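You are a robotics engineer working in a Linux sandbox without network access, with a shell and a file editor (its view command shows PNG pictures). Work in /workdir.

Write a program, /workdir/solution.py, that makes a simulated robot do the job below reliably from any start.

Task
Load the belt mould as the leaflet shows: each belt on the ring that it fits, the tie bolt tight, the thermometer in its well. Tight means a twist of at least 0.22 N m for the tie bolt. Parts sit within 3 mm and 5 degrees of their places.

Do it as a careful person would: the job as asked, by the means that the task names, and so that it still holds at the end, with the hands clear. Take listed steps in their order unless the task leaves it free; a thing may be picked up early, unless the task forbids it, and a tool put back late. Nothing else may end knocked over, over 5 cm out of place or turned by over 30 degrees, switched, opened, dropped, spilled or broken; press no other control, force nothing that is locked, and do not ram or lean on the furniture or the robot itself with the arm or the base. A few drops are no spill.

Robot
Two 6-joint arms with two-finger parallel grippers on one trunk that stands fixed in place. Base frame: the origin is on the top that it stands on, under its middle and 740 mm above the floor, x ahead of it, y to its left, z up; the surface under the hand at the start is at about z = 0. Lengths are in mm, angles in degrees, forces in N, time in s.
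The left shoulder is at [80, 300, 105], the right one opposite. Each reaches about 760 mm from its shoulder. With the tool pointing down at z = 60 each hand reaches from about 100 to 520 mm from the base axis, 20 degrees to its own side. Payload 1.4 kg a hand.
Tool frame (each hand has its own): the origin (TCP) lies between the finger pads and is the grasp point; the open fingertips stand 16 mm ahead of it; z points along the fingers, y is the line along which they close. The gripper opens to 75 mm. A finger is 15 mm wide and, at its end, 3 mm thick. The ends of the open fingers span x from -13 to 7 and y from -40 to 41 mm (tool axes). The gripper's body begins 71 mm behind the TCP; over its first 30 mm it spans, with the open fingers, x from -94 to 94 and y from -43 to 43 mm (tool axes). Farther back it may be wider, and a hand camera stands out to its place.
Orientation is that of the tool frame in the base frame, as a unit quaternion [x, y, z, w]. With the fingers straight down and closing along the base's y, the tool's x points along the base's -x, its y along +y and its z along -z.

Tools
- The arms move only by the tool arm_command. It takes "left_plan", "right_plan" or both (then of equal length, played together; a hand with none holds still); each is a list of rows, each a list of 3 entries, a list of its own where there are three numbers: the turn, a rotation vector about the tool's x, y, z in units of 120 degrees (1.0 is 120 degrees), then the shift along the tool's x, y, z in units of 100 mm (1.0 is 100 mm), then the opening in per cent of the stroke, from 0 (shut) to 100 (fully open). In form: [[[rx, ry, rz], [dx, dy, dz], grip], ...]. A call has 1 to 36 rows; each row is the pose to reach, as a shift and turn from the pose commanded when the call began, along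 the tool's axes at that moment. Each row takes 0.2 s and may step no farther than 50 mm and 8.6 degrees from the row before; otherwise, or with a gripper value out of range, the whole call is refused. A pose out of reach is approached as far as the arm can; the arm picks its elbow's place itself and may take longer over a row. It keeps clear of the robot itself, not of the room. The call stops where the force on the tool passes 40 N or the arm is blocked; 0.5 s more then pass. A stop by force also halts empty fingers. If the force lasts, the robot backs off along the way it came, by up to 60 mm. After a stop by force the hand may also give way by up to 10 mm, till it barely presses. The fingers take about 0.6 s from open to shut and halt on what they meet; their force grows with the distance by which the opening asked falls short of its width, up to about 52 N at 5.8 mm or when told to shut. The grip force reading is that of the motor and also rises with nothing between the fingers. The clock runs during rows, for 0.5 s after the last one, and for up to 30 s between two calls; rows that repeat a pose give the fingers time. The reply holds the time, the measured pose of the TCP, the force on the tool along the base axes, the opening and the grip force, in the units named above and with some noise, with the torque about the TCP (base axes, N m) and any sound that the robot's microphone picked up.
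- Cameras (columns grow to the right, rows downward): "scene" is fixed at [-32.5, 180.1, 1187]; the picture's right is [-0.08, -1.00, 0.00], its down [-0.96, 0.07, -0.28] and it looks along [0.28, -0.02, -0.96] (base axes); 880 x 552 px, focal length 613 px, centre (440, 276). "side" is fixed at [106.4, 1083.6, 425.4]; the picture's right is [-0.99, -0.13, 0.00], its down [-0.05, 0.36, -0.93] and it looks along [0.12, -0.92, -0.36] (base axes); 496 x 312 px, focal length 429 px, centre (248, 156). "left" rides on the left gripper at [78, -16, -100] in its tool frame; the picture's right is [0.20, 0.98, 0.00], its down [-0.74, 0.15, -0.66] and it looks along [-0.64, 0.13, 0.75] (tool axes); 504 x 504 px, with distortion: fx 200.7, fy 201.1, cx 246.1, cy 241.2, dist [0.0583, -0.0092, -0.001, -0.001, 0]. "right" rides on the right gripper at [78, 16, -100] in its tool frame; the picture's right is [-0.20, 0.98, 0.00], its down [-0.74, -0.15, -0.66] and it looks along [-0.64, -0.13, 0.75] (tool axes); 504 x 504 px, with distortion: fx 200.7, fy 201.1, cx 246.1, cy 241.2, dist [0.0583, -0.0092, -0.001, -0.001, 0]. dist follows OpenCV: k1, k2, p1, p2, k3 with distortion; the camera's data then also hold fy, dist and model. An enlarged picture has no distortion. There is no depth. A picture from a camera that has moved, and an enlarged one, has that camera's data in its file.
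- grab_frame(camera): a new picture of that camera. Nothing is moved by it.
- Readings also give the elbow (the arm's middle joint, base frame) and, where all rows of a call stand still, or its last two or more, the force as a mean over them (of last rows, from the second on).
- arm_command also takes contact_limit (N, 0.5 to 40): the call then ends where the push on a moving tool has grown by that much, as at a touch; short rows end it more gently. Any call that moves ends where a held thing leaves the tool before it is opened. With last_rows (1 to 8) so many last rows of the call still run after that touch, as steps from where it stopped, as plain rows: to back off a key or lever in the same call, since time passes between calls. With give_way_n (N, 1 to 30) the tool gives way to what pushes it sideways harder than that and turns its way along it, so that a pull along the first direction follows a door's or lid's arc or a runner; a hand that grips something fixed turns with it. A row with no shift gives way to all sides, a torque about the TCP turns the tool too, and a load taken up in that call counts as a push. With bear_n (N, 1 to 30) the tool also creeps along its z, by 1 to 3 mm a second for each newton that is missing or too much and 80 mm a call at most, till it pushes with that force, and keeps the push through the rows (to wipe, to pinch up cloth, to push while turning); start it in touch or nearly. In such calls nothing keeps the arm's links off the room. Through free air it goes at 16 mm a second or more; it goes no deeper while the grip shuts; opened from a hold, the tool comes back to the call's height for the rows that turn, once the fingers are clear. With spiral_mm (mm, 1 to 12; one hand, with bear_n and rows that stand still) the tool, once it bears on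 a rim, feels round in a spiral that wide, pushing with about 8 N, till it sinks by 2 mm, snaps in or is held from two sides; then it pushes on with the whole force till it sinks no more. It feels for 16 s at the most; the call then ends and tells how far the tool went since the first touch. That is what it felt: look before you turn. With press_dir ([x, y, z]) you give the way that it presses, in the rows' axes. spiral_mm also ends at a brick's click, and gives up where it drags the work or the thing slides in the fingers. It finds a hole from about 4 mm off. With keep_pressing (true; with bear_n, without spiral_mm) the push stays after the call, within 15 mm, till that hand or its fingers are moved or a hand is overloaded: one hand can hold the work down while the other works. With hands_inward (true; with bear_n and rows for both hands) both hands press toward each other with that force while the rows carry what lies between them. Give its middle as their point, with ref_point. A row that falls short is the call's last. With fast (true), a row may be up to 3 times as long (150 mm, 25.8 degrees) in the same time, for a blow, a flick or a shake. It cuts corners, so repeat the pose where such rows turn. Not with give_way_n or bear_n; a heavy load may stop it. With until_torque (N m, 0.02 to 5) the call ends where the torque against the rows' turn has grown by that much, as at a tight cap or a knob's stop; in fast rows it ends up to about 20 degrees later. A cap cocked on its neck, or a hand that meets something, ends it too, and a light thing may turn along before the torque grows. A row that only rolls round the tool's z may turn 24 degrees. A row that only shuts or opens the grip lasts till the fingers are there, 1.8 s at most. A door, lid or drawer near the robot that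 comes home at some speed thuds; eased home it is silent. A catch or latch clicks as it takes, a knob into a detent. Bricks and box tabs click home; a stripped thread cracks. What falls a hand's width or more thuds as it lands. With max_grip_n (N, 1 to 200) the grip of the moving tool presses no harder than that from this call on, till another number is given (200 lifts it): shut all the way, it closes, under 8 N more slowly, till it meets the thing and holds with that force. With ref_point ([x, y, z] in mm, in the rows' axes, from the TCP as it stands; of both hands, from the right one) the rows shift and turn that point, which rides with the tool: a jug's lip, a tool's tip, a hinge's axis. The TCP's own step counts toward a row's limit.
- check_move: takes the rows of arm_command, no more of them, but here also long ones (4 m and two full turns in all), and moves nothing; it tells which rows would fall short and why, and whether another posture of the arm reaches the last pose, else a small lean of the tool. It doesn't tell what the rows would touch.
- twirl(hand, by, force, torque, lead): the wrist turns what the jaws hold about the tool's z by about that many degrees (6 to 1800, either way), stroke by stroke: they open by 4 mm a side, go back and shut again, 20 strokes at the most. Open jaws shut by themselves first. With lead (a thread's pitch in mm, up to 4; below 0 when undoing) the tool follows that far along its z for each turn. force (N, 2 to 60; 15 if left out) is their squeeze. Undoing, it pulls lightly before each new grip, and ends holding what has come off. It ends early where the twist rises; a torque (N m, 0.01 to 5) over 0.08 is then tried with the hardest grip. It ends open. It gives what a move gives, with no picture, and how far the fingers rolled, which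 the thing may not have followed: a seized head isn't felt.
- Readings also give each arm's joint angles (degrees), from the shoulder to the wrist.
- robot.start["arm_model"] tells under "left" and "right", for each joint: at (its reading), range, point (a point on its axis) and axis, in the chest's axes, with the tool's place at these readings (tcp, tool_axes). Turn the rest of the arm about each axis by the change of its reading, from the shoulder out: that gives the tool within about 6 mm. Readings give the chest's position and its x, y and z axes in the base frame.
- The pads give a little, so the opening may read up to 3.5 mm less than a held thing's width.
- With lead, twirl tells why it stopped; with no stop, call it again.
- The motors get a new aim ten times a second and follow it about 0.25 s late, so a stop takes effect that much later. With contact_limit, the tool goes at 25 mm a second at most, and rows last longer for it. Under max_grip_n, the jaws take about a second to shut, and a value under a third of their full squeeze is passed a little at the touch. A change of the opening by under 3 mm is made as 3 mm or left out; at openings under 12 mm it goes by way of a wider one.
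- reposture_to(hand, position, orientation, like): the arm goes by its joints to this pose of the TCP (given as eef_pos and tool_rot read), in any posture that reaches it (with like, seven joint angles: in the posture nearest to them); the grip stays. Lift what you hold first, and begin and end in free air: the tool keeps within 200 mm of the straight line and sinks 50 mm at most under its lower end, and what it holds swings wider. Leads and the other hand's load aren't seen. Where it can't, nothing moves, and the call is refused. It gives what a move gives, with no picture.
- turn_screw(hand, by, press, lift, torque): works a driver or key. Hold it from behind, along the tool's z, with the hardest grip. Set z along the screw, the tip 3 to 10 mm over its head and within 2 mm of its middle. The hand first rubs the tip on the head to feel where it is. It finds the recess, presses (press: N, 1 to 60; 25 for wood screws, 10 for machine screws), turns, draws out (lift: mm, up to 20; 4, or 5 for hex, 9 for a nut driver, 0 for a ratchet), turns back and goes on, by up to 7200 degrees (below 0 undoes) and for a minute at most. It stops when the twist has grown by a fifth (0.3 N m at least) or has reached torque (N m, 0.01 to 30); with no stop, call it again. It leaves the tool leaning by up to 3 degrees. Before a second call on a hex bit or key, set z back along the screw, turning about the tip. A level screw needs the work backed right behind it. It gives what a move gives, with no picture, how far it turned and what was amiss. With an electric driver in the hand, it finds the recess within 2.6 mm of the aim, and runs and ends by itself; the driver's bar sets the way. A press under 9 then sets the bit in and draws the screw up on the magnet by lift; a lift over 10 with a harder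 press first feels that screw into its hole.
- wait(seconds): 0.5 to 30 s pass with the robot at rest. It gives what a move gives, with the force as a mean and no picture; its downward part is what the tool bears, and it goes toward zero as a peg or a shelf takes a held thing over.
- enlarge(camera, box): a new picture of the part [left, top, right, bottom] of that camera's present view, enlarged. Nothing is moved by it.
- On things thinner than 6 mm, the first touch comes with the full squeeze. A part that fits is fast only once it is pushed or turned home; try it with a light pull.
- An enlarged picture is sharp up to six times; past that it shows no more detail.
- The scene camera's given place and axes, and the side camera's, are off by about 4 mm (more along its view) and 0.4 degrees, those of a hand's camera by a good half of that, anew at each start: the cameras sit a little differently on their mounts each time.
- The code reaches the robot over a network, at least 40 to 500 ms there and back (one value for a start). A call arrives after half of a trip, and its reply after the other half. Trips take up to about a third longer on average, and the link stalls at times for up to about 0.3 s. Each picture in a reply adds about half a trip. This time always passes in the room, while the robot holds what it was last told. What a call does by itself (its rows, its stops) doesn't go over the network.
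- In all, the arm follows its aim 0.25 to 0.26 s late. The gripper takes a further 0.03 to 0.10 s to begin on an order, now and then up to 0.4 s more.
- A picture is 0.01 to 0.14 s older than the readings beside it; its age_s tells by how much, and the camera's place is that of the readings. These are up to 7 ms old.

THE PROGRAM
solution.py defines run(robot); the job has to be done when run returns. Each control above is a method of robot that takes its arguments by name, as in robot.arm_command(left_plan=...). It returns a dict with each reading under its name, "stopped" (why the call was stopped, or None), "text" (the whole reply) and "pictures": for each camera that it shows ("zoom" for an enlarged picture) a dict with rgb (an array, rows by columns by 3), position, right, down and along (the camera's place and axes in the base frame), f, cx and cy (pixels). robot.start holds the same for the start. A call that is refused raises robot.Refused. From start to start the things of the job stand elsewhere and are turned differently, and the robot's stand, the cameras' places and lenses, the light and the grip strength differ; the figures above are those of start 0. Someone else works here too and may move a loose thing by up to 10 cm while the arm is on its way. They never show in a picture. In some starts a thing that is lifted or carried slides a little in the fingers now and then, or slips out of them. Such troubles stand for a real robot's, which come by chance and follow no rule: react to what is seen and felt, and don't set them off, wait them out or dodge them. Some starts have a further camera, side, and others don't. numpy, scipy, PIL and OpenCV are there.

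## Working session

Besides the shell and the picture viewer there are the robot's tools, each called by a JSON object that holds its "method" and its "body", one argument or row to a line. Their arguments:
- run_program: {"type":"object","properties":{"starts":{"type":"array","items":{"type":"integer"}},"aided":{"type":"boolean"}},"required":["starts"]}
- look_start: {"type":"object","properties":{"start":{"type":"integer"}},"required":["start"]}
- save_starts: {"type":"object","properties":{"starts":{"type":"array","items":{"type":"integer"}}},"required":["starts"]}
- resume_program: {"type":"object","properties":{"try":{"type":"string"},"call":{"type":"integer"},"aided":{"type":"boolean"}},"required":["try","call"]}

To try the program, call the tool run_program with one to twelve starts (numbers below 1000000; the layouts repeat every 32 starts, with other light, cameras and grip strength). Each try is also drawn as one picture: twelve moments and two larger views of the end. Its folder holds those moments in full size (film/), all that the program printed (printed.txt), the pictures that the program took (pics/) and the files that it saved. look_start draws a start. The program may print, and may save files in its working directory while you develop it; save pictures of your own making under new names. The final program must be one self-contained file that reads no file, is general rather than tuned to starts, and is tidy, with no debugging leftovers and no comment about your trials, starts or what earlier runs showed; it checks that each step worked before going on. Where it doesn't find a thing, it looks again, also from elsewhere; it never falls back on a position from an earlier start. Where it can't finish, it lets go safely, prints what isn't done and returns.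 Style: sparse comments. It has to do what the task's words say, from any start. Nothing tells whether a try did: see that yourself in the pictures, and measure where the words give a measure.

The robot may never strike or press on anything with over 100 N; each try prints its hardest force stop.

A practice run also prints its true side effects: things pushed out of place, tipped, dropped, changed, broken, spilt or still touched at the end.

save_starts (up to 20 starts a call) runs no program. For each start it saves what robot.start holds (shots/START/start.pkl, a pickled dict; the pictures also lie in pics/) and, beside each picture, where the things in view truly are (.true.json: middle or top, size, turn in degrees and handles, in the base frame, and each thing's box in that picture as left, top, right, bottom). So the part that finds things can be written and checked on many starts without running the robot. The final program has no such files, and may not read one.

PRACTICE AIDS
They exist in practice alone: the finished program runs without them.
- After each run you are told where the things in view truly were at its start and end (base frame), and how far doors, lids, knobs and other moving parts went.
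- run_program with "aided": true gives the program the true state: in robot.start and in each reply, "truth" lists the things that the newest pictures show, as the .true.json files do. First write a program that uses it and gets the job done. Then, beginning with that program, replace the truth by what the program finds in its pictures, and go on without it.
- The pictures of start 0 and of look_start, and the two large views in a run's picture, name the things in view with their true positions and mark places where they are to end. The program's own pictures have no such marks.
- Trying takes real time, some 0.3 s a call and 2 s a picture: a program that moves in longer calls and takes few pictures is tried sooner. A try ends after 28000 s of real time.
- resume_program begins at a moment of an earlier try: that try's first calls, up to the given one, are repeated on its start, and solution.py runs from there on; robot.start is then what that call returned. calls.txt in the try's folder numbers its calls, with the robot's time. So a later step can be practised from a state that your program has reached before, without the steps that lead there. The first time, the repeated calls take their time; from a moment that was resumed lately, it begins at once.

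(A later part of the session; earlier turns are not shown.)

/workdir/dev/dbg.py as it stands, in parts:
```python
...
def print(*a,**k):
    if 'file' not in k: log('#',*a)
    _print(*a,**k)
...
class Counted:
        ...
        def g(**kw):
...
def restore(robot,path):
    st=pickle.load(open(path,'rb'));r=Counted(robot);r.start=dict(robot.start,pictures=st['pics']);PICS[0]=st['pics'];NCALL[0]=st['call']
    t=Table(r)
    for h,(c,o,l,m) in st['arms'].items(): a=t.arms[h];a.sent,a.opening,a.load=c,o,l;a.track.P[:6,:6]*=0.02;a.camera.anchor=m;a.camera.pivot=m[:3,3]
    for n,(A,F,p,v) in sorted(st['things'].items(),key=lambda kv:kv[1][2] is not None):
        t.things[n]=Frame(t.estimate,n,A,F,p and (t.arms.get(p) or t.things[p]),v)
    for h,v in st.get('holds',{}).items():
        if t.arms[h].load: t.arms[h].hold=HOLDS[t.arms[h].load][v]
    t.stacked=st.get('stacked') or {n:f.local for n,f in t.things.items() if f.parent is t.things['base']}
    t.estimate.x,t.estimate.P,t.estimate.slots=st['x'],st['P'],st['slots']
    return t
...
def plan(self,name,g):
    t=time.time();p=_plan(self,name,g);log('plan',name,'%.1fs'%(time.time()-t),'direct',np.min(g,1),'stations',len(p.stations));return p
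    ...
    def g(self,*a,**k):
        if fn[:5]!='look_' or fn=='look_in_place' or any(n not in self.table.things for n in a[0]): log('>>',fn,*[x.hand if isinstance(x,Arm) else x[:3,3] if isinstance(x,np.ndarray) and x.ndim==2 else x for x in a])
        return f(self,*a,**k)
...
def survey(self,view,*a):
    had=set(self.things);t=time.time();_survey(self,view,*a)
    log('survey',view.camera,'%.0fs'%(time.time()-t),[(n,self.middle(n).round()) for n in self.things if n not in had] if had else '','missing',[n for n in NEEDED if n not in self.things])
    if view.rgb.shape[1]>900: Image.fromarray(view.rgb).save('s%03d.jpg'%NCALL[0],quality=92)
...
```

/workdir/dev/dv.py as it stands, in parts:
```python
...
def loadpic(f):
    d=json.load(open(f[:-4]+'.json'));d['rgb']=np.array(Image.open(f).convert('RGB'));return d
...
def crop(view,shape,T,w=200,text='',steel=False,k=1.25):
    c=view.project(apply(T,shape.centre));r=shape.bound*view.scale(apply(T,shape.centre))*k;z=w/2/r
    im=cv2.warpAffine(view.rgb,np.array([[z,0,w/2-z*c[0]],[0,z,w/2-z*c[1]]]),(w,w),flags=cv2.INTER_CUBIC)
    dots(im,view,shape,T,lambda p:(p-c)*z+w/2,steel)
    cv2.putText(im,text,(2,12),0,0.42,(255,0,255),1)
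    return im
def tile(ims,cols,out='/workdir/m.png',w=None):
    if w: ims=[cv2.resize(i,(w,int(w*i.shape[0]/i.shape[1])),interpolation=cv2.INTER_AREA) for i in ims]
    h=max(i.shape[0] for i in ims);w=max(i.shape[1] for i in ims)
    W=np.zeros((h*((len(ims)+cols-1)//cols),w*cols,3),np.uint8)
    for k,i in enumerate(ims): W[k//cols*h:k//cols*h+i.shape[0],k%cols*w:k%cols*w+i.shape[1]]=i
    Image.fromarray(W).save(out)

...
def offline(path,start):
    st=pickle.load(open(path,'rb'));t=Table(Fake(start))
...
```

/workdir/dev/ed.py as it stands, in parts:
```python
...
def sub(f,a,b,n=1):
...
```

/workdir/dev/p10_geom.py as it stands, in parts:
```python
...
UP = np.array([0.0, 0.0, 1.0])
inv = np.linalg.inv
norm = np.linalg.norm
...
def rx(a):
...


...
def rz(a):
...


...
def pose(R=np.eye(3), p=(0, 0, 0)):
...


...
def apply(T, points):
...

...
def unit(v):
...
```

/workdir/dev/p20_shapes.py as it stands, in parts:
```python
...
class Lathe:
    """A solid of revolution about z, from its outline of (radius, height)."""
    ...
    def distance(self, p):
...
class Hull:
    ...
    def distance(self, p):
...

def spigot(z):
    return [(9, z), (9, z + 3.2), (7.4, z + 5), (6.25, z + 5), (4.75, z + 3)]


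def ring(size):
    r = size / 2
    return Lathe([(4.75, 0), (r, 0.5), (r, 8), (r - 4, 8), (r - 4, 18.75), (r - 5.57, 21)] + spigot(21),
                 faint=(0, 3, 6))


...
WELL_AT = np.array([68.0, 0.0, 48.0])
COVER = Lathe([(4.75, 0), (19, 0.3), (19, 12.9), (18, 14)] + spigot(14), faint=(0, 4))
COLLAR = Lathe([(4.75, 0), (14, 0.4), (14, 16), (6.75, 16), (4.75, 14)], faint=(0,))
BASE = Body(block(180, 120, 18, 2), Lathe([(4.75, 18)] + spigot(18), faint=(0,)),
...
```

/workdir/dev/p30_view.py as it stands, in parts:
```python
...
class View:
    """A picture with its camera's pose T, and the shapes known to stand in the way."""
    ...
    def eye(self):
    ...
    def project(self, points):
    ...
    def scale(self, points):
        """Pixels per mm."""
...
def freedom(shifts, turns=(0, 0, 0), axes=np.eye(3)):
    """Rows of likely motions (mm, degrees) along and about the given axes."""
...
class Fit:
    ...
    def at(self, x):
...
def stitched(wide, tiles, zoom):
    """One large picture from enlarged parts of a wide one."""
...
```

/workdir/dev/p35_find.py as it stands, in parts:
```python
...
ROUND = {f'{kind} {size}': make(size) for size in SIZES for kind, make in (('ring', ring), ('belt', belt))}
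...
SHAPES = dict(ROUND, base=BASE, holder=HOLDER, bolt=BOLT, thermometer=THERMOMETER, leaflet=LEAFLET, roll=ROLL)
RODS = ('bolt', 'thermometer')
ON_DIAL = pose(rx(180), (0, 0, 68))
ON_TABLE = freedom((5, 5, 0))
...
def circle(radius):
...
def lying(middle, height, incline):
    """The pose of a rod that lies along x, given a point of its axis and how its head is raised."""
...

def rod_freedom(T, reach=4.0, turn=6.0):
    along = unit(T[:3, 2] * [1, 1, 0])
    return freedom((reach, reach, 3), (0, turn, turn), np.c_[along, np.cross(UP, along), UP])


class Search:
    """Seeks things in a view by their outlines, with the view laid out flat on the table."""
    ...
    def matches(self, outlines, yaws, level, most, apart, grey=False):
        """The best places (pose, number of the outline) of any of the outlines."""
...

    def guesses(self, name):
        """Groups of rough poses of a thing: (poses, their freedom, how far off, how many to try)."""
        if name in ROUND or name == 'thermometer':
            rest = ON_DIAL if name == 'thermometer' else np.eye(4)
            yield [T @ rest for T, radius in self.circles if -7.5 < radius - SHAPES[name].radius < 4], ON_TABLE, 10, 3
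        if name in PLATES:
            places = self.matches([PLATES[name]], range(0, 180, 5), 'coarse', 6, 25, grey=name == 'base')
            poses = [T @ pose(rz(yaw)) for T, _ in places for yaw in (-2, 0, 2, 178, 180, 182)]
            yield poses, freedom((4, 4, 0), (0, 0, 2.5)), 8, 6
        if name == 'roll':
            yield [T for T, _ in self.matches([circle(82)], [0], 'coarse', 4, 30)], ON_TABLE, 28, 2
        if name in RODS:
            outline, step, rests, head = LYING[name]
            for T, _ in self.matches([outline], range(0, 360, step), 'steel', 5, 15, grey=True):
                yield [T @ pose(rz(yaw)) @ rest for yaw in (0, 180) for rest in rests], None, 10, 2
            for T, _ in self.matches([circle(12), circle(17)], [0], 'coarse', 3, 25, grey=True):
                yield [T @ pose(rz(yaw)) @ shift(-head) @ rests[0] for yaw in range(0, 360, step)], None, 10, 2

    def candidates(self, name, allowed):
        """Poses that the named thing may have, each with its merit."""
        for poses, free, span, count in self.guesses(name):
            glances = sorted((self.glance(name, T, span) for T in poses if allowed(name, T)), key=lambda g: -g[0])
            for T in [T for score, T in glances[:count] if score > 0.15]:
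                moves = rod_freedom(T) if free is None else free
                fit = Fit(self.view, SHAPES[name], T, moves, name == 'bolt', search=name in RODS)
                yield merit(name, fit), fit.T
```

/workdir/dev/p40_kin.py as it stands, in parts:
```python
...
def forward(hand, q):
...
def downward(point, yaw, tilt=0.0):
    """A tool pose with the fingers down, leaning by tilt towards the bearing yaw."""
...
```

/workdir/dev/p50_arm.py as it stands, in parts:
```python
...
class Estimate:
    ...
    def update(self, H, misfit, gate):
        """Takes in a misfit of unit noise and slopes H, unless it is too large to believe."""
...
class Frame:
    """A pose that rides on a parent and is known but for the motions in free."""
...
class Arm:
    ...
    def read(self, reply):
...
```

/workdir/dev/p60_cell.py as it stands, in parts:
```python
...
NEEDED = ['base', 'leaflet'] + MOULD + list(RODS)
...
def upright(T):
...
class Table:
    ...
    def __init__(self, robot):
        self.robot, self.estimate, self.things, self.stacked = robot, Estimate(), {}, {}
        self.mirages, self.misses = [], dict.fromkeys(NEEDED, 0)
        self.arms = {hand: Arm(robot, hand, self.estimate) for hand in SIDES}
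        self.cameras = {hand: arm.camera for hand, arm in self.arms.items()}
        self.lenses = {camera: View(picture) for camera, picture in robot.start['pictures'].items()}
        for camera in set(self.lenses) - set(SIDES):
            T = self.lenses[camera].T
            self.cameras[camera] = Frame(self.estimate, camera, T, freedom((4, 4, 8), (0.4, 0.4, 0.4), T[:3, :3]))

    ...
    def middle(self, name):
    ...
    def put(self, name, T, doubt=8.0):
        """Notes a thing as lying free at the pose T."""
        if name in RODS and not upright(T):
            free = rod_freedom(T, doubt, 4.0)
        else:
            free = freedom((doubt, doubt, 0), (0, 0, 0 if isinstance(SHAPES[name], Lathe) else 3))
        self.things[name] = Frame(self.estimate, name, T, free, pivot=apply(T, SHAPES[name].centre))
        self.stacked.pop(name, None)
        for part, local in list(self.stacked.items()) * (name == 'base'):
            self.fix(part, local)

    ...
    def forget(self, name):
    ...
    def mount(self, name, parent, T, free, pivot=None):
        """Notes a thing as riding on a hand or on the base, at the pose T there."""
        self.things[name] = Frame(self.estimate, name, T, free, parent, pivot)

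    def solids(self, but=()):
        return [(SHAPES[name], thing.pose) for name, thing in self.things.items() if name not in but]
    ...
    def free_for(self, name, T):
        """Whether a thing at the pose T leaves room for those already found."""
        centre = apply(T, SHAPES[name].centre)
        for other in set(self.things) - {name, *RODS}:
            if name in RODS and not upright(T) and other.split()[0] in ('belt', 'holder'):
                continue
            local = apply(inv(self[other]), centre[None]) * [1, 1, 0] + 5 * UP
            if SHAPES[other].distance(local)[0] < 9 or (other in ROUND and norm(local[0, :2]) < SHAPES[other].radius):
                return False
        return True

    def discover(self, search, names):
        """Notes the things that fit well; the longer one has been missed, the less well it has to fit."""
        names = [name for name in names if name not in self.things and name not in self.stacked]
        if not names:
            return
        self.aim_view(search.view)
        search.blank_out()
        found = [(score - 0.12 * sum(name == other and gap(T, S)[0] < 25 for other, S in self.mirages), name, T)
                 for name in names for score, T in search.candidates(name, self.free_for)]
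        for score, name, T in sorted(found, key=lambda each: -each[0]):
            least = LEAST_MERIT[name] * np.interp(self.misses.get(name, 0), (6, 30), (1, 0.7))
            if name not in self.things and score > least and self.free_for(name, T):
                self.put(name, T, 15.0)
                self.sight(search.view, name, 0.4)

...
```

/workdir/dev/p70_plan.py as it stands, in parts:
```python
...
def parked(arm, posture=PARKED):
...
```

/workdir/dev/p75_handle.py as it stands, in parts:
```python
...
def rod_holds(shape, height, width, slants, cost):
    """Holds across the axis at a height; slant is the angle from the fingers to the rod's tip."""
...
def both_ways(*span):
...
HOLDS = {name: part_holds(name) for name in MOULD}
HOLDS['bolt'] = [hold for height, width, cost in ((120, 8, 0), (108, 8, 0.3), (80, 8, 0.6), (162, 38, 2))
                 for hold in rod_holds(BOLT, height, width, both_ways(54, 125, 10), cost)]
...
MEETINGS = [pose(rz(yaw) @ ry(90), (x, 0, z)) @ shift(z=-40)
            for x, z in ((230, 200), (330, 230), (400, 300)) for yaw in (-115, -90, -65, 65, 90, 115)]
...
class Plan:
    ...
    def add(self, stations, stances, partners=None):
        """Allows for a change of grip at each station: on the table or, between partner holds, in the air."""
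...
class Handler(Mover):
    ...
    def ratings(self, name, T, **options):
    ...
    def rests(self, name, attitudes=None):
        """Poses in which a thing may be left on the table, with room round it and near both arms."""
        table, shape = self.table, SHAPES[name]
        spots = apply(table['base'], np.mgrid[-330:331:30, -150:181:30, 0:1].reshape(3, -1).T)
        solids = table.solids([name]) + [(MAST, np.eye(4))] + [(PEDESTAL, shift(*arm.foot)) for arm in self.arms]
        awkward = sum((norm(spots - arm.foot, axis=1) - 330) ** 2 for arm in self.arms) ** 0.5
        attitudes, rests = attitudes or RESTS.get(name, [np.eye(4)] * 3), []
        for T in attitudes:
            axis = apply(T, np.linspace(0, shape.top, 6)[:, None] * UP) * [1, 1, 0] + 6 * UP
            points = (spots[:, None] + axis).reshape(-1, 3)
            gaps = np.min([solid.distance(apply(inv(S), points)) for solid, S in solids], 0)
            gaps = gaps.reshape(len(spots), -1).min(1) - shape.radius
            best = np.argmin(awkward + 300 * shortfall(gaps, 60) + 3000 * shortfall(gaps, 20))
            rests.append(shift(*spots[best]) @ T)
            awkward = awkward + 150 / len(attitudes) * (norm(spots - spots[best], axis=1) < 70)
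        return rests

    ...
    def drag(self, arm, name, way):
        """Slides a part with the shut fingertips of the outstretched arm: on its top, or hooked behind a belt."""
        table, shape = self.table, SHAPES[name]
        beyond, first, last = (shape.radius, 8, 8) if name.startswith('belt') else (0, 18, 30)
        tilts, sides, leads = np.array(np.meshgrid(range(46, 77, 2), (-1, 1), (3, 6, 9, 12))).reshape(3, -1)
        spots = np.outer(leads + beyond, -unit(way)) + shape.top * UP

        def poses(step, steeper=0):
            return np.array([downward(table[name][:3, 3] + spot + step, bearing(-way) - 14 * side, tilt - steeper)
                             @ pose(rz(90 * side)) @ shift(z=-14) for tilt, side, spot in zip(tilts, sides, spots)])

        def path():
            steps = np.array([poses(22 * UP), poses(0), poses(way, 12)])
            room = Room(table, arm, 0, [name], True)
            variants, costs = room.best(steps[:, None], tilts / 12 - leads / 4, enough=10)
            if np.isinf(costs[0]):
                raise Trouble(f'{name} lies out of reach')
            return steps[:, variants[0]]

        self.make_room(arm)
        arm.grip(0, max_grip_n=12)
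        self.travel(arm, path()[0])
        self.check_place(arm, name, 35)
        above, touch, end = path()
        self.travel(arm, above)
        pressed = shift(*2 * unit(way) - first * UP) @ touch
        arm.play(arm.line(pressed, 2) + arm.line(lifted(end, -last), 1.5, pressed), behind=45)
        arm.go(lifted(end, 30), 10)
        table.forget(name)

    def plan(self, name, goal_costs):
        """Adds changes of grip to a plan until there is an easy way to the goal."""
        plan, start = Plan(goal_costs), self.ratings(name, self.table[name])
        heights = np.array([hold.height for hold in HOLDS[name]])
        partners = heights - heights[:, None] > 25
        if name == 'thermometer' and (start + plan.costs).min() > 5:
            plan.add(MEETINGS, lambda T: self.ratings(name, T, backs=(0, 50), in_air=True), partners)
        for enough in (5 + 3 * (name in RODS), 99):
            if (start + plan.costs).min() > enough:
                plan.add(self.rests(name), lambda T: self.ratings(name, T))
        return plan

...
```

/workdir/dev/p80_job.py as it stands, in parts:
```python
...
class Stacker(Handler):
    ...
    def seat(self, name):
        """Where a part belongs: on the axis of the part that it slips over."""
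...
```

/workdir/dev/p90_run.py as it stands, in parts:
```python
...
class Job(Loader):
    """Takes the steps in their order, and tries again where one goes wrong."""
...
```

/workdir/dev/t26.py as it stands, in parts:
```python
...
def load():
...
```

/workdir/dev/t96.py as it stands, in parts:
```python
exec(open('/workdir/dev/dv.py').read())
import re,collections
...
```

```bash
cd /workdir; cat dev/p30_view.py
```

```text
# ---------------------------------------------------------------- pictures

WOOD = np.array([180, 145, 105])


def sample(image, px):
    flat = px.reshape(-1, 2).astype(np.float32)
    padded = np.resize(flat, (-(-len(flat) // 1024), 1024, 2))
    values = cv2.remap(image, padded, None, cv2.INTER_LINEAR)
    return values.reshape(-1, *image.shape[2:])[:len(flat)].reshape(*px.shape[:-1], *image.shape[2:])


def lab_of(rgb):
    return cv2.cvtColor(rgb.astype(np.float32) / 255, cv2.COLOR_RGB2Lab)


def shades(lab):
    """Lightness, chroma and hue."""
    light, a, b = np.moveaxis(lab, -1, 0)
    return light, np.hypot(a, b), np.degrees(np.arctan2(b, a)) % 360


def contrasts(rgb, steel):
    """Smooth channels to seek edges in; with steel, those that set grey and black off against colour."""
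    light, a, b = cv2.split(lab_of(rgb))
    if steel:
        red, green, blue = [np.log(c + np.float32(25)) for c in cv2.split(rgb)]
        light, a, b = np.minimum(light, 38), 45 * (red - blue), 25 * (red - green)
    else:
        a, b = 0.7 * a, 0.7 * b
    return [cv2.GaussianBlur(c, (0, 0), sigma) for c, sigma in ((light, 0.9), (a, 1.1), (b, 1.1))]


def gradients(channels):
    return [cv2.merge([cv2.Scharr(c, -1, *way, scale=1 / 32) for c in channels]) for way in ((1, 0), (0, 1))]


class Edges:
    """The edges of a colour picture; ridges holds their direction as a doubled angle."""

    def __init__(self, rgb, steel=False):
        self.gx, self.gy = gx, gy = gradients(contrasts(rgb, steel))
        a = sum(gx[..., i] ** 2 - gy[..., i] ** 2 for i in range(3))
        b = sum(2 * gx[..., i] * gy[..., i] for i in range(3))
        power = cv2.magnitude(a, b) + 1e-9
        strength = np.sqrt(power)
        self.floor = float(np.clip(2.5 * np.median(strength[::3, ::3]), 0.45, 1.3))
        dx, dy = cv2.polarToCart(None, cv2.phase(a, b) / 2)
        x, y = np.meshgrid(*[np.arange(n, dtype=np.float32) for n in rgb.shape[1::-1]], sparse=True)
        ahead = cv2.remap(strength, x + dx, y + dy, cv2.INTER_LINEAR)
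        behind = cv2.remap(strength, x - dx, y - dy, cv2.INTER_LINEAR)
        weight = np.clip(strength / self.floor - 1, 0, 1) * (strength >= ahead) * (strength > behind)
        self.ridges = np.dstack([weight * a / power, weight * b / power])
        self.blurred = {}

    def oriented(self, sigma):
        if sigma not in self.blurred:
            self.blurred[sigma] = cv2.GaussianBlur(self.ridges, (0, 0), sigma) * np.float32(2.5 * sigma)
        return self.blurred[sigma]

    def edge_offsets(self, px, normals, reach):
        """How far along each normal the nearest clear edge lies (nan where there is none)."""
        steps = np.arange(-np.ceil(reach) - 1, np.ceil(reach) + 1.1, 0.5)
        at = px[:, None] + steps[:, None] * normals[:, None]
        gx, gy = sample(self.gx, at), sample(self.gy, at)
        nx, ny = normals[:, 0, None, None], normals[:, 1, None, None]
        across, lengthwise = norm(gx * nx + gy * ny, axis=2), norm(gy * nx - gx * ny, axis=2)
        left, mid, right = across[:, :-4], across[:, 2:-2], across[:, 4:]
        peak = (mid >= across[:, 1:-3]) & (mid > across[:, 3:-1]) & (mid > self.floor)
        peak &= lengthwise[:, 2:-2] < 0.6 * mid
        merit = peak * np.minimum(mid / self.floor, 4) ** 0.5 * np.exp(-(steps[2:-2] / reach) ** 2 * 2)
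        best = np.arange(len(px)), merit.argmax(1)
        bend = np.minimum(left[best] - 2 * mid[best] + right[best], -1e-6)
        fine = np.clip(0.5 * (left[best] - right[best]) / bend, -0.5, 0.5)
        return np.where(merit[best] > 0, steps[2:-2][best[1]] + fine, np.nan)

    def bar_offsets(self, px, normals, radii, reach):
        """How far along each normal the middle of a bar lies, whose sides may seem to be drawn in."""
        steps = np.arange(-reach - 0.5, reach + 0.6, 0.25)
        halves = np.outer(radii, [0.55, 0.7, 0.85, 1.0]) + 0.4
        sides = steps[:, None] + np.multiply.outer([-1, 1], halves[:, None])
        at = px[:, None, None] + sides[..., None] * normals[:, None, None]
        nx, ny = normals.T[..., None, None, None]
        before, after = sample(self.gx, at) * nx + sample(self.gy, at) * ny
        strength = np.sqrt(np.maximum(-(before * after).sum(-1), 0)).mean(-1)
        best = strength.argmax(1)
        clear = (strength.max(1) > 0.5 * self.floor) & (0 < best) & (best < len(steps) - 1)
        return np.where(clear, steps[best], np.nan)


class View:
    """A picture with its camera's pose T, and the shapes known to stand in the way."""

    def __init__(self, picture, camera=None):
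        self.rgb, self.camera = picture['rgb'], camera
        self.size = np.array(self.rgb.shape[1::-1])
        axes = np.array([picture['right'], picture['down'], picture['along']]).T
        self.T = pose(rot(rotvec(axes)), picture['position'])
        self.f = np.array([picture['f'], picture.get('fy', picture['f'])])
        self.c = np.array([picture['cx'], picture['cy']]) - 0.5
        self.dist = picture.get('dist')
        self.screens, self.traced, self.edges = [], {}, None

    def part(self, point, radius, steel=False):
        """The part of the view round a point, with its edges."""
        centre, half = self.project(point), radius * self.scale(point) * 1.2 + 12
        low = np.int32(np.clip((centre - half) // 48 * 48, 0, self.size - 48))
        high = np.int32(np.clip((centre + half) // 48 * 48 + 48, low + 48, self.size))
        part, key = copy(self), (*low, *high, steel)
        part.rgb, part.c, part.size = self.rgb[low[1]:high[1], low[0]:high[0]], self.c - low, high - low
        if key not in self.traced:
            if sum(edges.gx.size for edges in self.traced.values()) > 2e6:
                self.traced.clear()
            self.traced[key] = Edges(part.rgb, steel)
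        part.edges = self.traced[key]
        return part

    def halved(self):
        half = copy(self)
        half.size, half.f, half.c, half.traced = self.size // 2, self.f / 2, self.c / 2 - 0.25, {}
        even = self.rgb[:2 * half.size[1], :2 * half.size[0]]
        half.rgb = cv2.resize(even, tuple(half.size), interpolation=cv2.INTER_AREA)
        return half

    def balance(self):
        """Evens out brightness and colour cast, by the wood of the table."""
        few = self.rgb[::6, ::6]
        light, chroma, hue = shades(lab_of(few))
        wood = (chroma > 0.2 * (light + 16)) & (50 < hue) & (hue < 100)
        if wood.mean() > 0.08:
            self.rgb, self.traced = cv2.transform(self.rgb, np.diag(WOOD / np.median(few[wood], 0))), {}

    def colours(self, px):
        return lab_of(sample(self.rgb, px)[None])[0]

    @property
    def eye(self):
        return self.T[:3, 3]

    def project(self, points):
        p = (points - self.eye) @ self.T[:3, :3]
        xy = p[..., :2] / np.maximum(p[..., 2:], 1.0)
        if self.dist is not None:
            k1, k2, p1, p2, k3 = self.dist
            xy = np.clip(xy, -2, 2)
            x, y, r2 = xy[..., 0], xy[..., 1], np.minimum((xy ** 2).sum(-1), 4.0)
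            k = 1 + r2 * (k1 + r2 * (k2 + r2 * k3))
            xy = np.stack([x * k + 2 * p1 * x * y + p2 * (r2 + 2 * x * x),
                           y * k + 2 * p2 * x * y + p1 * (r2 + 2 * y * y)], -1)
        return xy * self.f + self.c

    def rays(self, px):
        xy = (np.asarray(px, float) - self.c) / self.f
        if self.dist is not None:
            flat = cv2.undistortPoints(xy.reshape(-1, 1, 2), np.eye(3), np.array(self.dist, float))
            xy = flat.reshape(xy.shape)
        return np.concatenate([xy, np.ones_like(xy[..., :1])], -1) @ self.T[:3, :3].T

    def ground(self, px, z=0.0):
        ray = self.rays(px)
        return self.eye + ray * ((z - self.eye[2]) / ray[..., 2:])

    def scale(self, points):
        """Pixels per mm."""
        return self.f[0] / np.maximum((points - self.eye) @ self.T[:3, 2], 20.0)

    def shows(self, points, screens=()):
        px = self.project(points)
        seen = ((px > 3) & (px < self.size - 4)).all(-1) & ((points - self.eye) @ self.T[:3, 2] > 10)
        rays = unit(points - self.eye)
        for screen, S in self.screens + list(screens):
            towards = apply(S, screen.centre) - self.eye
            behind = np.flatnonzero(seen & (towards @ towards - (rays @ towards) ** 2 < screen.bound ** 2))
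            for k in range(0, len(behind), 4000):
                i = behind[k:k + 4000]
                seen[i] = ~screen.hides(apply(inv(S), points[i]), apply(inv(S), self.eye))
        return seen


class Contour:
    """The visible edges of a shape at pose T in one view, as points in the base frame."""

    def __init__(self, view, shape, T, spacing=5.0, most=700):
        self.view = view
        eye = apply(inv(T), view.eye)
        edges = shape.edges(eye, max(spacing / view.scale(apply(T, shape.centre)), 0.6))
        edges = edges[np.linspace(0, len(edges) - 1, min(len(edges), 2 * most)).astype(int)]
        edges = edges[~shape.hides(edges[:, :3], eye)]
        shown = view.shows(apply(T, edges[:, :3]))
        self.share = shown.sum() / max(len(edges), 1)
        self.points = apply(T, edges[shown, :3])
        self.px, self.radii = view.project(self.points), edges[shown, 6] * view.scale(self.points)
        along = unit(view.project(self.points + 0.1 * edges[shown, 3:6] @ T[:3, :3].T) - self.px)
        self.normals = np.c_[-along[:, 1], along[:, 0]]
        self.double = np.c_[self.normals[:, 0] ** 2 - self.normals[:, 1] ** 2,
                            2 * self.normals[:, 0] * self.normals[:, 1]].astype(np.float32)
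        self.sides = self.normals * (0.8 * self.radii * np.resize([1, 1, -1, -1], len(self.px)))[:, None]

    def scores(self, px, sigma, every=1):
        """How well the picture's edges match, for many placings px of these points."""
        match = (sample(self.view.edges.oriented(sigma), px + self.sides[::every]) * self.double[::every]).sum(-1)
        return np.clip(match, -0.3, 1.0).mean(-1)

    def offsets(self, reach):
        offsets = self.view.edges.edge_offsets(self.px, self.normals, reach)
        bar = self.radii > 0
        if bar.any():
            offsets[bar] = self.view.edges.bar_offsets(self.px[bar], self.normals[bar], self.radii[bar], reach)
        return offsets

    def support(self):
        reach = np.clip(0.3 * self.view.scale(self.points[0]), 1.3, 2.2)
        return float(np.mean(np.abs(self.offsets(reach + 1)) < reach))


def freedom(shifts, turns=(0, 0, 0), axes=np.eye(3)):
    """Rows of likely motions (mm, degrees) along and about the given axes."""
    rows = [np.r_[axes[:, i] * s, 0, 0, 0] for i, s in enumerate(shifts) if s]
    rows += [np.r_[0, 0, 0, axes[:, i] * s] for i, s in enumerate(turns) if s]
    return np.array(rows)


def moved(points, motions, pivot):
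    R = Rotation.from_rotvec(motions[:, 3:], degrees=True).as_matrix()
    return (points - pivot) @ R.transpose(0, 2, 1) + pivot + motions[:, None, :3]


def displaced(T, motion, pivot):
    return shift(*motion[:3]) @ about(rot(motion[3:]), pivot) @ T


class Fit:
    """A shape's pose found from the edges in a view, as amounts x of the free motions."""

    def __init__(self, view, shape, T, free, steel=False, search=True):
        self.shape, self.free, self.pivot = shape, free, apply(T, shape.centre)
        self.view = view.part(self.pivot, shape.bound + 2 * norm(free[:, :3], axis=0).max(), steel)
        self.start = self.T = T
        self.support = self.share = best = 0.0
        for seed in self.search() if search else [np.zeros(len(free))]:
            x, contour, firmness = self.refine(seed)
            if contour and contour.support() * contour.share ** 0.3 > best:
                self.T, self.x, self.firmness = self.at(x), x, firmness
                self.support, self.share = contour.support(), contour.share
                self.count = self.support * len(contour.px)
                best = self.support * self.share ** 0.3

    def at(self, x):
        return displaced(self.start, x @ self.free, self.pivot)

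    def contour(self, x, **options):
        contour = Contour(self.view, self.shape, self.at(x), **options)
        return contour if len(contour.px) >= 8 else None

    def placed(self, contour, x, xs, every=1):
        rest = apply(self.start @ inv(self.at(x)), contour.points[::every])
        return self.view.project(moved(rest, xs @ self.free, self.pivot))

    def slopes(self, contour, x):
        px = self.placed(contour, x, x + np.vstack([0 * x, 0.01 * np.eye(len(x))]))
        return ((px[1:] - px[0]) * contour.normals).sum(-1).T * 100

    def search(self):
        """Particles over the free motions, on ever sharper edges; gives a few distinct poses."""
        n = len(self.free)
        x = np.zeros(n)
        contour = self.contour(x, most=200)
        if not contour:
            return []
        slopes = self.slopes(contour, x)
        stiffness = slopes.T @ slopes / len(slopes)
        widest = np.sqrt(np.linalg.eigvalsh(stiffness)[-1])
        blurs = [s for s in (12.0, 8.0, 5.0, 3.0) if s < widest / 2.5] + [2.0, 1.3]
        random = np.random.default_rng(0)
        xs = random.normal(size=(800 * len(blurs), n))
        xs[0] = 0
        for level, blur in enumerate(blurs):
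            jitter = np.linalg.cholesky(inv(stiffness / blur ** 2 + 4 * np.eye(n)))
            if level:
                x = xs[0]
                contour = self.contour(x, most=200)
                if not contour:
                    return []
            for _ in range(3):
                every = 3 if len(xs) > 1000 else 1
                merit = contour.scores(self.placed(contour, x, xs, every), blur, every) - 0.006 * (xs ** 2).sum(1)
                elite = self.distinct(xs[np.argsort(-merit)[:300]], stiffness, 0.8 * blur, 20)
                children = np.repeat(elite, 20, 0)
                xs = np.vstack([elite, children + random.normal(size=children.shape) @ jitter.T * 0.7])
        return self.distinct(elite, stiffness, 2.0, 3)

    @staticmethod
    def distinct(xs, stiffness, apart, most):
        kept = []
        while len(xs) and len(kept) < most:
            kept.append(xs[0])
            d = xs - xs[0]
            xs = xs[((d @ stiffness) * d).sum(1) > apart ** 2]
        return np.array(kept)

    def refine(self, x):
        for reach in (3.5, 2.5, 1.5):
            contour = self.contour(x)
            if not contour:
                return x, None, None
            offsets = contour.offsets(reach)
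            J, offsets = self.slopes(contour, x)[~np.isnan(offsets)], offsets[~np.isnan(offsets)]
            step = 0 * x
            for _ in range(4):
                weight = 0.3 / (1 + ((offsets - J @ step) / (0.35 * reach)) ** 2) ** 2
                H = (J.T * weight) @ J
                step = np.linalg.solve(H + np.eye(len(x)), (J.T * weight) @ offsets - x)
            x = x + step
        return x, self.contour(x), H / (weight.sum() + 1e-9)


def stitched(wide, tiles, zoom):
    """One large picture from enlarged parts of a wide one."""
    size = np.int32(np.array(wide['rgb'].shape[1::-1]) * zoom)
    whole = dict(wide, f=wide['f'] * zoom, cx=wide['cx'] * zoom, cy=wide['cy'] * zoom)
    whole['rgb'] = cv2.resize(wide['rgb'], tuple(size), interpolation=cv2.INTER_CUBIC)
    for tile in tiles:
        k = whole['f'] / tile['f']
        M = np.array([[k, 0, whole['cx'] - 0.5 - k * (tile['cx'] - 0.5)],
                      [0, k, whole['cy'] - 0.5 - k * (tile['cy'] - 0.5)]])
        inside = cv2.warpAffine(np.ones(tile['rgb'].shape[:2], np.uint8), M, tuple(size), flags=cv2.INTER_NEAREST)
        part = cv2.warpAffine(tile['rgb'], M, tuple(size), flags=cv2.INTER_CUBIC, borderMode=cv2.BORDER_REPLICATE)
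        gain = np.divide(cv2.mean(whole['rgb'], inside)[:3], cv2.mean(part, inside)[:3])
        cv2.copyTo(cv2.transform(part, np.diag(gain)), inside, whole['rgb'])
    return whole
```

```bash
cd /workdir; cat > dev/t100.py <<'E'
exec(open('/workdir/dev/dv.py').read())
P=np.array([158,25,13.])
ims=[]
for f in sorted(glob.glob('/workdir/runs/048_start236/pics/*.png')):
    n=int(os.path.basename(f)[:3])
    if n<227 or 'scene' in f: continue
    v=View(loadpic(f));c=v.project(P);s=v.scale(P)
    if ((P-v.eye)@v.T[:3,2]>10) and (c>0).all() and (c<v.size).all() and s>0.75:
        z=110/(45*s)
        im=cv2.warpAffine(v.rgb,np.array([[z,0,110-z*c[0]],[0,z,110-z*c[1]]]),(220,220),flags=cv2.INTER_CUBIC)
        cv2.putText(im,os.path.basename(f)[:-4]+' %.1f'%s,(2,12),0,0.42,(255,0,255),1);ims.append(im)
print(len(ims));tile(ims[:24],6)
E
python dev/t100.py
```

```text
17
```

View /workdir/m.png

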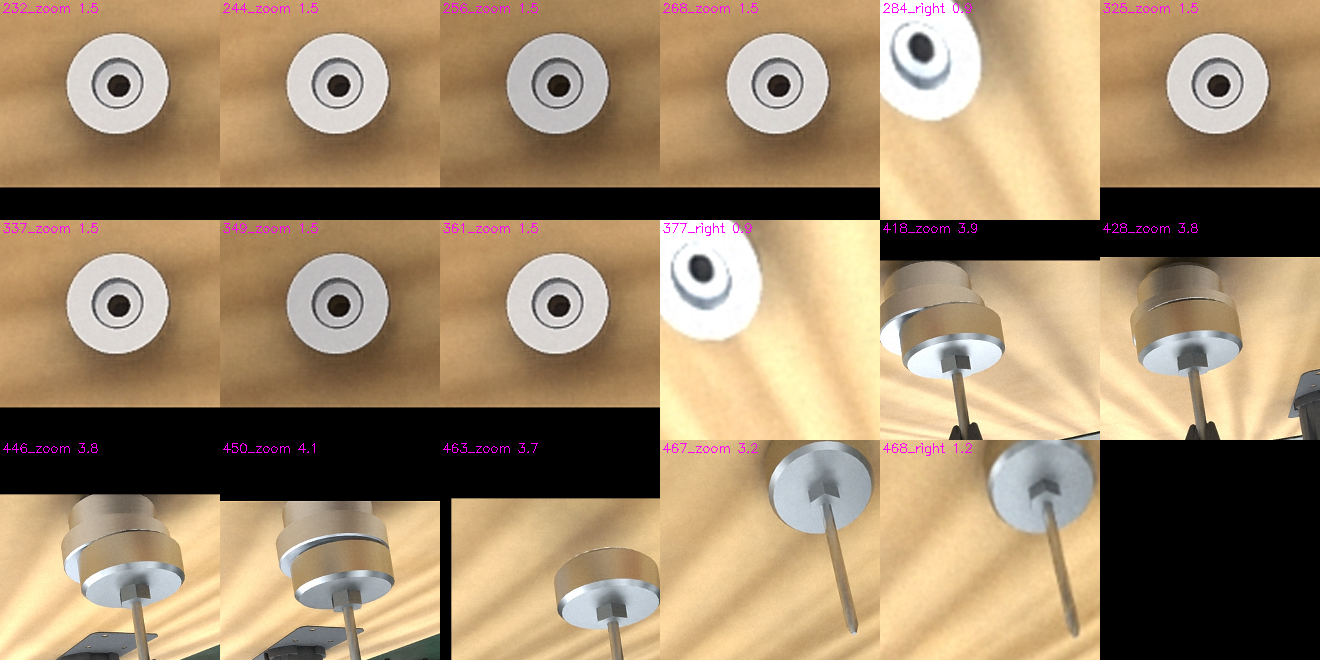

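```bash
cd /workdir; cat dev/ed.py; mkdir -p keep/dev048; cp dev/p*.py keep/dev048/; cat > /tmp/e.py <<'E'
exec(open('/workdir/dev/ed.py').read())
sub('p20','''def spigot(z):''','''SOCKET = [(4.75, 6), (9.3, 6), (9.3, 1.4), (10.7, 0)]


def spigot(z):''')
sub('p20','''    return Lathe([(4.75, 0), (r, 0.5), (r, 8), (r - 4, 8), (r - 4, 18.75), (r - 5.57, 21)] + spigot(21),
                 faint=(0, 3, 6))''','''    return Lathe(SOCKET + [(r, 0.5), (r, 8), (r - 4, 8), (r - 4, 18.75), (r - 5.57, 21)] + spigot(21),
                 faint=(1, 6, 9))''')
sub('p20','''COVER = Lathe([(4.75, 0), (19, 0.3), (19, 12.9), (18, 14)] + spigot(14), faint=(0, 4))
COLLAR = Lathe([(4.75, 0), (14, 0.4), (14, 16), (6.75, 16), (4.75, 14)], faint=(0,))''','''COVER = Lathe(SOCKET + [(19, 0.3), (19, 12.9), (18, 14)] + spigot(14), faint=(1, 7))
COLLAR = Lathe(SOCKET + [(14, 0.4), (14, 16), (6.75, 16), (4.75, 14)], faint=(1,))''')
sub('p35','''def rod_freedom(''','''def fallen(name):
    """The poses of a part that lies upside down, and on its side."""
    shape, incline = SHAPES[name], -20 * name.startswith('ring')
    return pose(rx(180), shape.top * UP), lying(8, shape.radius * np.cos(np.radians(incline)), incline)


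def rod_freedom(''')
sub('p35','''    def guesses(self, name):
        """Groups of rough poses of a thing: (poses, their freedom, how far off, how many to try)."""
        if name in ROUND or name == 'thermometer':
            rest = ON_DIAL if name == 'thermometer' else np.eye(4)
            yield [T @ rest for T, radius in self.circles if -7.5 < radius - SHAPES[name].radius < 4], ON_TABLE, 10, 3
''','''    def guesses(self, name, handled):
        """Groups of rough poses of a thing: (poses, their freedom, how far off, how many to try)."""
        rests = [ON_DIAL] if name == 'thermometer' else [np.eye(4)] * (name in ROUND)
        if handled and name in RIGID:
            upside_down, on_side = fallen(name)
            rests.append(upside_down)
            for T, _ in self.matches([circle(12), circle(17)], [0], 'coarse', 4, 25, grey=name != 'collar'):
                yield [T @ pose(rz(yaw)) @ on_side for yaw in range(0, 360, 12)], None, 10, 3
        for rest in rests:
            yield [T @ rest for T, radius in self.circles if -7.5 < radius - SHAPES[name].radius < 4], ON_TABLE, 10, 3
''')
sub('p35','''    def candidates(self, name, allowed):''','''    def candidates(self, name, allowed, handled):''')
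sub('p35','''self.guesses(name):''','''self.guesses(name, handled):''')
sub('p35','''search=name in RODS)''','''search=name in RODS or free is None)''')
sub('p35','''RODS = ('bolt', 'thermometer')
''','''RIGID = [name for name in ROUND if not name.startswith('belt')]
RODS = ('bolt', 'thermometer')
''')
sub('p60','''self.mirages, self.misses = [], dict.fromkeys(NEEDED, 0)''','''self.mirages, self.misses, self.handled = [], dict.fromkeys(NEEDED, 0), set()''')
sub('p60','''        if name in RODS and not upright(T):
            free = rod_freedom(T, doubt, 4.0)
        else:
            free = freedom((doubt, doubt, 0), (0, 0, 0 if isinstance(SHAPES[name], Lathe) else 3))
''','''        if upright(T):
            free = freedom((doubt, doubt, 0), (0, 0, 0 if isinstance(SHAPES[name], Lathe) else 3))
        else:
            free = rod_freedom(T, doubt, 4.0)
''')
sub('p60','''        self.things[name] = Frame(self.estimate, name, T, free, parent, pivot)
''','''        self.things[name] = Frame(self.estimate, name, T, free, parent, pivot)
        self.handled.add(name)
''')
sub('p60','''        centre = apply(T, SHAPES[name].centre)
        for other in set(self.things) - {name, *RODS}:
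            if name in RODS and not upright(T) and other.split()[0] in ('belt', 'holder'):
                continue
            local = apply(inv(self[other]), centre[None]) * [1, 1, 0] + 5 * UP
            if SHAPES[other].distance(local)[0] < 9 or (other in ROUND and norm(local[0, :2]) < SHAPES[other].radius):
                return False
        return True
''','''        for other in set(self.things) - {name}:
            if name in RODS and not upright(T) and other.split()[0] in ('belt', 'holder'):
                continue
            shape, centre = SHAPES[other], apply(inv(self[other]) @ T, SHAPES[name].centre[None])
            if other in RODS or not upright(self[other]):
                if shape.distance(centre)[0] < 2:
                    return False
            elif shape.distance(centre * [1, 1, 0] + 5 * UP)[0] < 9:
                return False
            elif other in ROUND and norm(centre[0, :2]) < shape.radius:
                return False
        return True
''')
sub('p60','''search.candidates(name, self.free_for)]''','''search.candidates(name, self.free_for, name in self.handled)]''')
sub('p75','''HOLDS['bolt'] = ''','''HOLDS.update({name: HOLDS[name] + rod_holds(SHAPES[name], 3, 2 * SHAPES[name].radius, both_ways(110, 181, 14), 1)
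              for name in RIGID})
HOLDS['bolt'] = ''')
sub('p75','''        heights = np.array([hold.height for hold in HOLDS[name]])
        partners = heights - heights[:, None] > 25
        if name == 'thermometer' and (start + plan.costs).min() > 5:
            plan.add(MEETINGS, lambda T: self.ratings(name, T, backs=(0, 50), in_air=True), partners)
''','''        low = np.array([hold.height < SHAPES[name].centre[2] + 0.2 for hold in HOLDS[name]])
        if (name == 'thermometer' or self.table[name][2, 2] < 0.5 and name in RIGID) and (start + plan.costs).min() > 5:
            plan.add(MEETINGS, lambda T: self.ratings(name, T, backs=(0, 50), in_air=True), np.outer(low, ~low))
''')
sub('p75','''spots = np.outer(leads + beyond, -unit(way)) + shape.top * UP''','''spots = np.outer(leads + beyond, -unit(way)) + shape.top / 2 * UP''')
sub('p75','''downward(table[name][:3, 3] + spot + step,''','''downward(table.middle(name) + spot + step,''')
sub('p75','''        attitudes, rests = attitudes or''','''        for place in [arm.at(q)[:3, 3] for arm in self.arms for q in arm.mishaps]:
            awkward += 400 * (norm(spots - place, axis=1) < 120)
        attitudes, rests = attitudes or''')
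E
python /tmp/e.py; cat dev/t91.py; cat dev/e0.py; grep -n "handled\|stacked" dev/dbg.py | cut -c1-160
```

```text
import sys
def sub(f,a,b,n=1):
    import glob
    p=glob.glob(f'/workdir/dev/{f}*.py')[0];s=open(p).read()
    assert s.count(a)>=1,(f,a)
    assert n!=1 or s.count(a)==1,(f,a,s.count(a))
    open(p,'w').write(s.replace(a,b))
exec(open('/workdir/dev/dv.py').read())
run=sys.argv[1];start=int(run.split('start')[1])
fs=sorted(glob.glob(f'/workdir/runs/{run}/pics/*.png'));fs=[f for f in fs if int(os.path.basename(f)[:3])>0][:10]
pics=[loadpic(f) for f in fs]
for p in pics:
    for k in ('position','right','down','along'): p[k]=np.array(p[k])
fake=Fake(start);fake.start['pictures']['scene']=pics[0]
t=Table(fake)
for a in t.arms.values(): a.q=parked(a);a.told=a.sent=forward(a.hand,a.q)
view=t.view('scene',stitched(pics[0],pics[1:],2.4))
_c=Search.candidates
def cand(self,name,allowed):
    r=list(_c(self,name,allowed));print(name,[(round(float(s),2),T[:2,3].round()) for s,T in r][:6]);return r
Search.candidates=cand
t.survey(view)
print({n:t.middle(n).round() for n in t.things})
t.things.clear();t.estimate.reset('scene',0,np.ones(6));t.aim_view(view)
s=Search(view);s.blank_out();ims=[]
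_m=merit
def merit(name,fit):
    m=_m(name,fit);v=fit.view;contour=Contour(v,fit.shape,fit.T,most=150)
    aside = contour.normals * (1.5 + 3 * v.scale(fit.T[:3, 3]) + contour.radii)[:, None]
    px = np.vstack([contour.px + aside, contour.px - aside]);around = px[v.shows(v.ground(px,-1.0), [(fit.shape, fit.T)])]
    lab=v.colours(around)
    if m>0.42: print('  ',name,'m %.2f sup %.2f sh %.2f table %.2f'%(m,fit.support,fit.share,colourful(lab).mean()),painted(v,name,fit.T),np.percentile(np.hypot(lab[:,1],lab[:,2]),[10,50,90]),'floor',v.edges.floor);ims.append(crop(view,fit.shape,fit.T,330,name,k=1.1))
    return m
for n in ('base','holder','belt 54','belt 48','belt 60'): list(_c(s,n,t.free_for))
tile([ims[i] for i in (0,4,-5,-4,-3,-1)],3)

72:      stacked=table.stacked,holds={h:a.load and HOLDS[a.load].index(a.hold) for h,a in table.arms.items()},arms={h:(a.command,a.opening,a.load,a.camera.ancho
87:    t.stacked=st.get('stacked') or {n:f.local for n,f in t.things.items() if f.parent is t.things['base']}
```

```bash
cd /workdir; sed -i "s/^    t.estimate.x,t.estimate.P,t.estimate.slots=st\['x'\],st\['P'\],st\['slots'\]$/    t.estimate.x,t.estimate.P,t.estimate.slots=st['x'],st['P'],st['slots'];t.handled=set(st.get('handled',NEEDED))/" dev/dbg.py; sed -i "s/      stacked=table.stacked,holds/      handled=table.handled,stacked=table.stacked,holds/" dev/dbg.py; grep -c handled dev/dbg.py
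cat > dev/t101.py <<'E'
exec(open('/workdir/dev/dv.py').read())
t=offline('/workdir/runs/048_start236/ck_190.pkl',236);t.handled=set(NEEDED)
st=pickle.load(open('/workdir/runs/048_start236/ck_190.pkl','rb'))
T=View(st['pics']['scene']).T;t.cameras['scene'].anchor=T;t.cameras['scene'].pivot=T[:3,3]
pics=[loadpic(f) for n in range(227,237) for f in glob.glob(f'/workdir/runs/048_start236/pics/{n}_*.png')]
for a in t.arms.values(): a.q=parked(a);a.told=a.sent=forward(a.hand,a.q)
view=t.view('scene',stitched(pics[0],pics[1:],2.4))
_c=Search.candidates;ims=[]
def cand(self,name,*a):
    r=list(_c(self,name,*a));print(name,[(round(float(s),2),T[:3,3].round(),round(T[2,2],2)) for s,T in r]);return r
Search.candidates=cand
for n in ('cover','collar','ring 36'): t.forget(n)
t0=time.time();t.survey(view);print(time.time()-t0)
for n in ('ring 42','cover','collar','ring 36'):
    print(n,t[n][:3,2:].T);ims.append(crop(view,SHAPES[n],t[n],300,n))
tile(ims,4)
job=Job(t)
n='ring 42'
t0=time.time();way=dict(backs=(0,30),but=['base',n]);g=job.ratings(n,job.seat(n),**way);print(g.round(1))
print(job.ratings(n,t[n]).round(1))
p=job.plan(n,g);print(p.costs.round(1),time.time()-t0,{k:(v[0][:3,3],v[1]) for k,v in p.stations.items()})
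E
python dev/t101.py
```

```text
2
ring 42 [(0.49, array([163.,  19.,  23.]), np.float64(-0.39)), (0.48, array([163.,  17.,  23.]), np.float64(-0.39)), (0.49, array([164.,  16.,  23.]), np.float64(-0.39)), (0.4, array([447.,  48.,  22.]), np.float64(-0.32)), (0.4, array([446.,  68.,  23.]), np.float64(-0.36)), (0.4, array([447.,  50.,  23.]), np.float64(-0.35)), (0.23, array([457., -59.,  23.]), np.float64(-0.36)), (0.23, array([458., -59.,  23.]), np.float64(-0.36)), (0.22, array([463., -56.,  25.]), np.float64(-0.39)), (0.55, array([452.,  64.,   0.]), np.float64(1.0)), (0.57, array([452.,  63.,   0.]), np.float64(1.0)), (0.4, array([173.,  20.,   0.]), np.float64(1.0)), (0.76, array([169.,  18.,  26.]), np.float64(-1.0)), (0.76, array([169.,  18.,  26.]), np.float64(-1.0)), (0.51, array([448.,  62.,  26.]), np.float64(-1.0))]
ring 36 [(0.29, array([165.,  18.,  20.]), np.float64(-0.38)), (0.33, array([167.,  18.,  20.]), np.float64(-0.37)), (0.3, array([168.,  14.,  20.]), np.float64(-0.36)), (0.49, array([442.,  62.,  20.]), np.float64(-0.38)), (0.58, array([442.,  64.,  20.]), np.float64(-0.36)), (0.5, array([442.,  65.,  20.]), np.float64(-0.35)), (0.24, array([466., -55.,  20.]), np.float64(-0.35)), (0.24, array([465., -55.,  20.]), np.float64(-0.33)), (0.25, array([465., -55.,  20.]), np.float64(-0.34)), (0.91, array([453.,  61.,   0.]), np.float64(1.0)), (0.24, array([170.,  17.,   0.]), np.float64(1.0)), (0.22, array([170.,  17.,   0.]), np.float64(1.0)), (0.74, array([446.,  59.,  26.]), np.float64(-1.0)), (0.45, array([168.,  18.,  26.]), np.float64(-1.0)), (0.48, array([168.,  18.,  26.]), np.float64(-1.0))]
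cover [(0.41, array([445.,  64.,  19.]), np.float64(0.01)), (0.21, array([449.,  54.,  19.]), np.float64(-0.03)), (0.33, array([446.,  66.,  19.]), np.float64(-0.04)), (0.41, array([464., -56.,  19.]), np.float64(0.0)), (0.37, array([463., -54.,  19.]), np.float64(-0.02)), (0.26, array([453., -55.,  19.]), np.float64(-0.03)), (0.7, array([469., -55.,   0.]), np.float64(1.0)), (0.27, array([451.,  60.,   0.]), np.float64(1.0)), (0.21, array([168.,  19.,   0.]), np.float64(1.0)), (0.59, array([466., -55.,  19.]), np.float64(-1.0)), (0.31, array([170.,  19.,  19.]), np.float64(-1.0)), (0.32, array([170.,  19.,  19.]), np.float64(-1.0))]
collar [(0.14, array([171.,   8.,  14.]), np.float64(0.02)), (0.15, array([179.,  22.,  14.]), np.float64(-0.02)), (0.13, array([180.,  21.,  14.]), np.float64(-0.02)), (0.27, array([446.,  59.,  14.]), np.float64(0.01)), (0.24, array([445.,  61.,  14.]), np.float64(0.03)), (0.25, array([447.,  58.,  14.]), np.float64(-0.01)), (0.63, array([ 217., -203.,    0.]), np.float64(1.0)), (0.18, array([ 812., -464.,    0.]), np.float64(1.0)), (0.43, array([ 220., -204.,   16.]), np.float64(-1.0)), (0.16, array([ 814., -464.,   16.]), np.float64(-1.0))]
4.009217023849487
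ring 42 [[  0.    -0.    -1.  ]
 [168.67  18.29  26.  ]]
cover [[  0.     0.     1.  ]
 [468.77 -55.03   0.  ]]
collar [[   0.      0.      1.  ]
 [ 216.89 -202.6     0.  ]]
ring 36 [[  0.     0.     1.  ]
 [452.86  60.74   0.  ]]
[[1.3 1.2 1.4 1.6 1.7 2.1 inf inf inf inf 0.6 0.2 0.2 0.3 0.4 0.4 0.5 0.6 inf inf inf inf inf inf inf inf inf inf inf inf]
 [1.2 1.1 1.1 1.  1.1 1.2 1.5 1.9 0.7 0.1 0.1 0.2 0.2 0.3 0.4 0.4 0.5 0.6 inf inf inf inf inf inf inf inf inf inf inf inf]]
[[inf inf inf inf inf inf inf inf inf inf inf inf inf inf inf inf inf inf inf inf inf inf 1.1 0.8 1.  0.8 0.8 0.8 0.5 0.8]
 [inf inf inf inf inf inf inf inf inf inf inf inf inf inf inf inf inf inf inf inf inf inf 1.9 0.8 1.1 0.8 1.  0.8 0.6 0.8]]
[[1.3 1.2 1.4 1.6 1.7 2.1 inf inf inf inf 0.6 0.2 0.2 0.3 0.4 0.4 0.5 0.6 2.4 2.8 2.5 2.9 2.5 3.  2.6 3.1 2.8 3.4 3.1 3.4]
 [1.2 1.1 1.1 1.  1.1 1.2 1.5 1.9 0.7 0.1 0.1 0.2 0.2 0.3 0.4 0.4 0.5 0.6 2.7 3.1 2.8 3.2 2.8 3.3 2.8 3.5 2.9 3.6 3.1 3.3]] 0.3248772621154785 {(np.int64(0), np.int64(18)): (array([346.9 ,  36.25, 230.  ]), True), (np.int64(0), np.int64(19)): (array([346.9 ,  36.25, 230.  ]), True), (np.int64(0), np.int64(20)): (array([230.,  40., 200.]), True), (np.int64(0), np.int64(21)): (array([346.9 ,  36.25, 230.  ]), True), (np.int64(0), np.int64(22)): (array([230.,  40., 200.]), True), (np.int64(0), np.int64(23)): (array([346.9 ,  36.25, 230.  ]), True), (np.int64(0), np.int64(24)): (array([230.,  40., 200.]), True), (np.int64(0), np.int64(25)): (array([346.9 ,  36.25, 230.  ]), True), (np.int64(0), np.int64(27)): (array([330.,  40., 230.]), True), (np.int64(0), np.int64(26)): (array([230.,  40., 200.]), True), (np.int64(0), np.int64(28)): (array([213.1 ,  36.25, 200.  ]), True), (np.int64(0), np.int64(29)): (array([213.1 ,  36.25, 200.  ]), True),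 (np.int64(1), np.int64(20)): (array([213.1 , -36.25, 200.  ]), True), (np.int64(1), np.int64(22)): (array([213.1 , -36.25, 200.  ]), True), (np.int64(1), np.int64(24)): (array([213.1 , -36.25, 200.  ]), True), (np.int64(1), np.int64(25)): (array([330., -40., 230.]), True), (np.int64(1), np.int64(26)): (array([213.1 , -36.25, 200.  ]), True), (np.int64(1), np.int64(28)): (array([213.1 , -36.25, 200.  ]), True), (np.int64(1), np.int64(29)): (array([213.1 , -36.25, 200.  ]), True), (np.int64(1), np.int64(18)): (array([416.9 , -36.25, 300.  ]), True), (np.int64(1), np.int64(21)): (array([416.9 , -36.25, 300.  ]), True), (np.int64(1), np.int64(23)): (array([416.9 , -36.25, 300.  ]), True), (np.int64(1), np.int64(27)): (array([330., -40., 230.]), True), (np.int64(1), np.int64(19)): (array([416.9 , -36.25, 300.  ]), True)}
```

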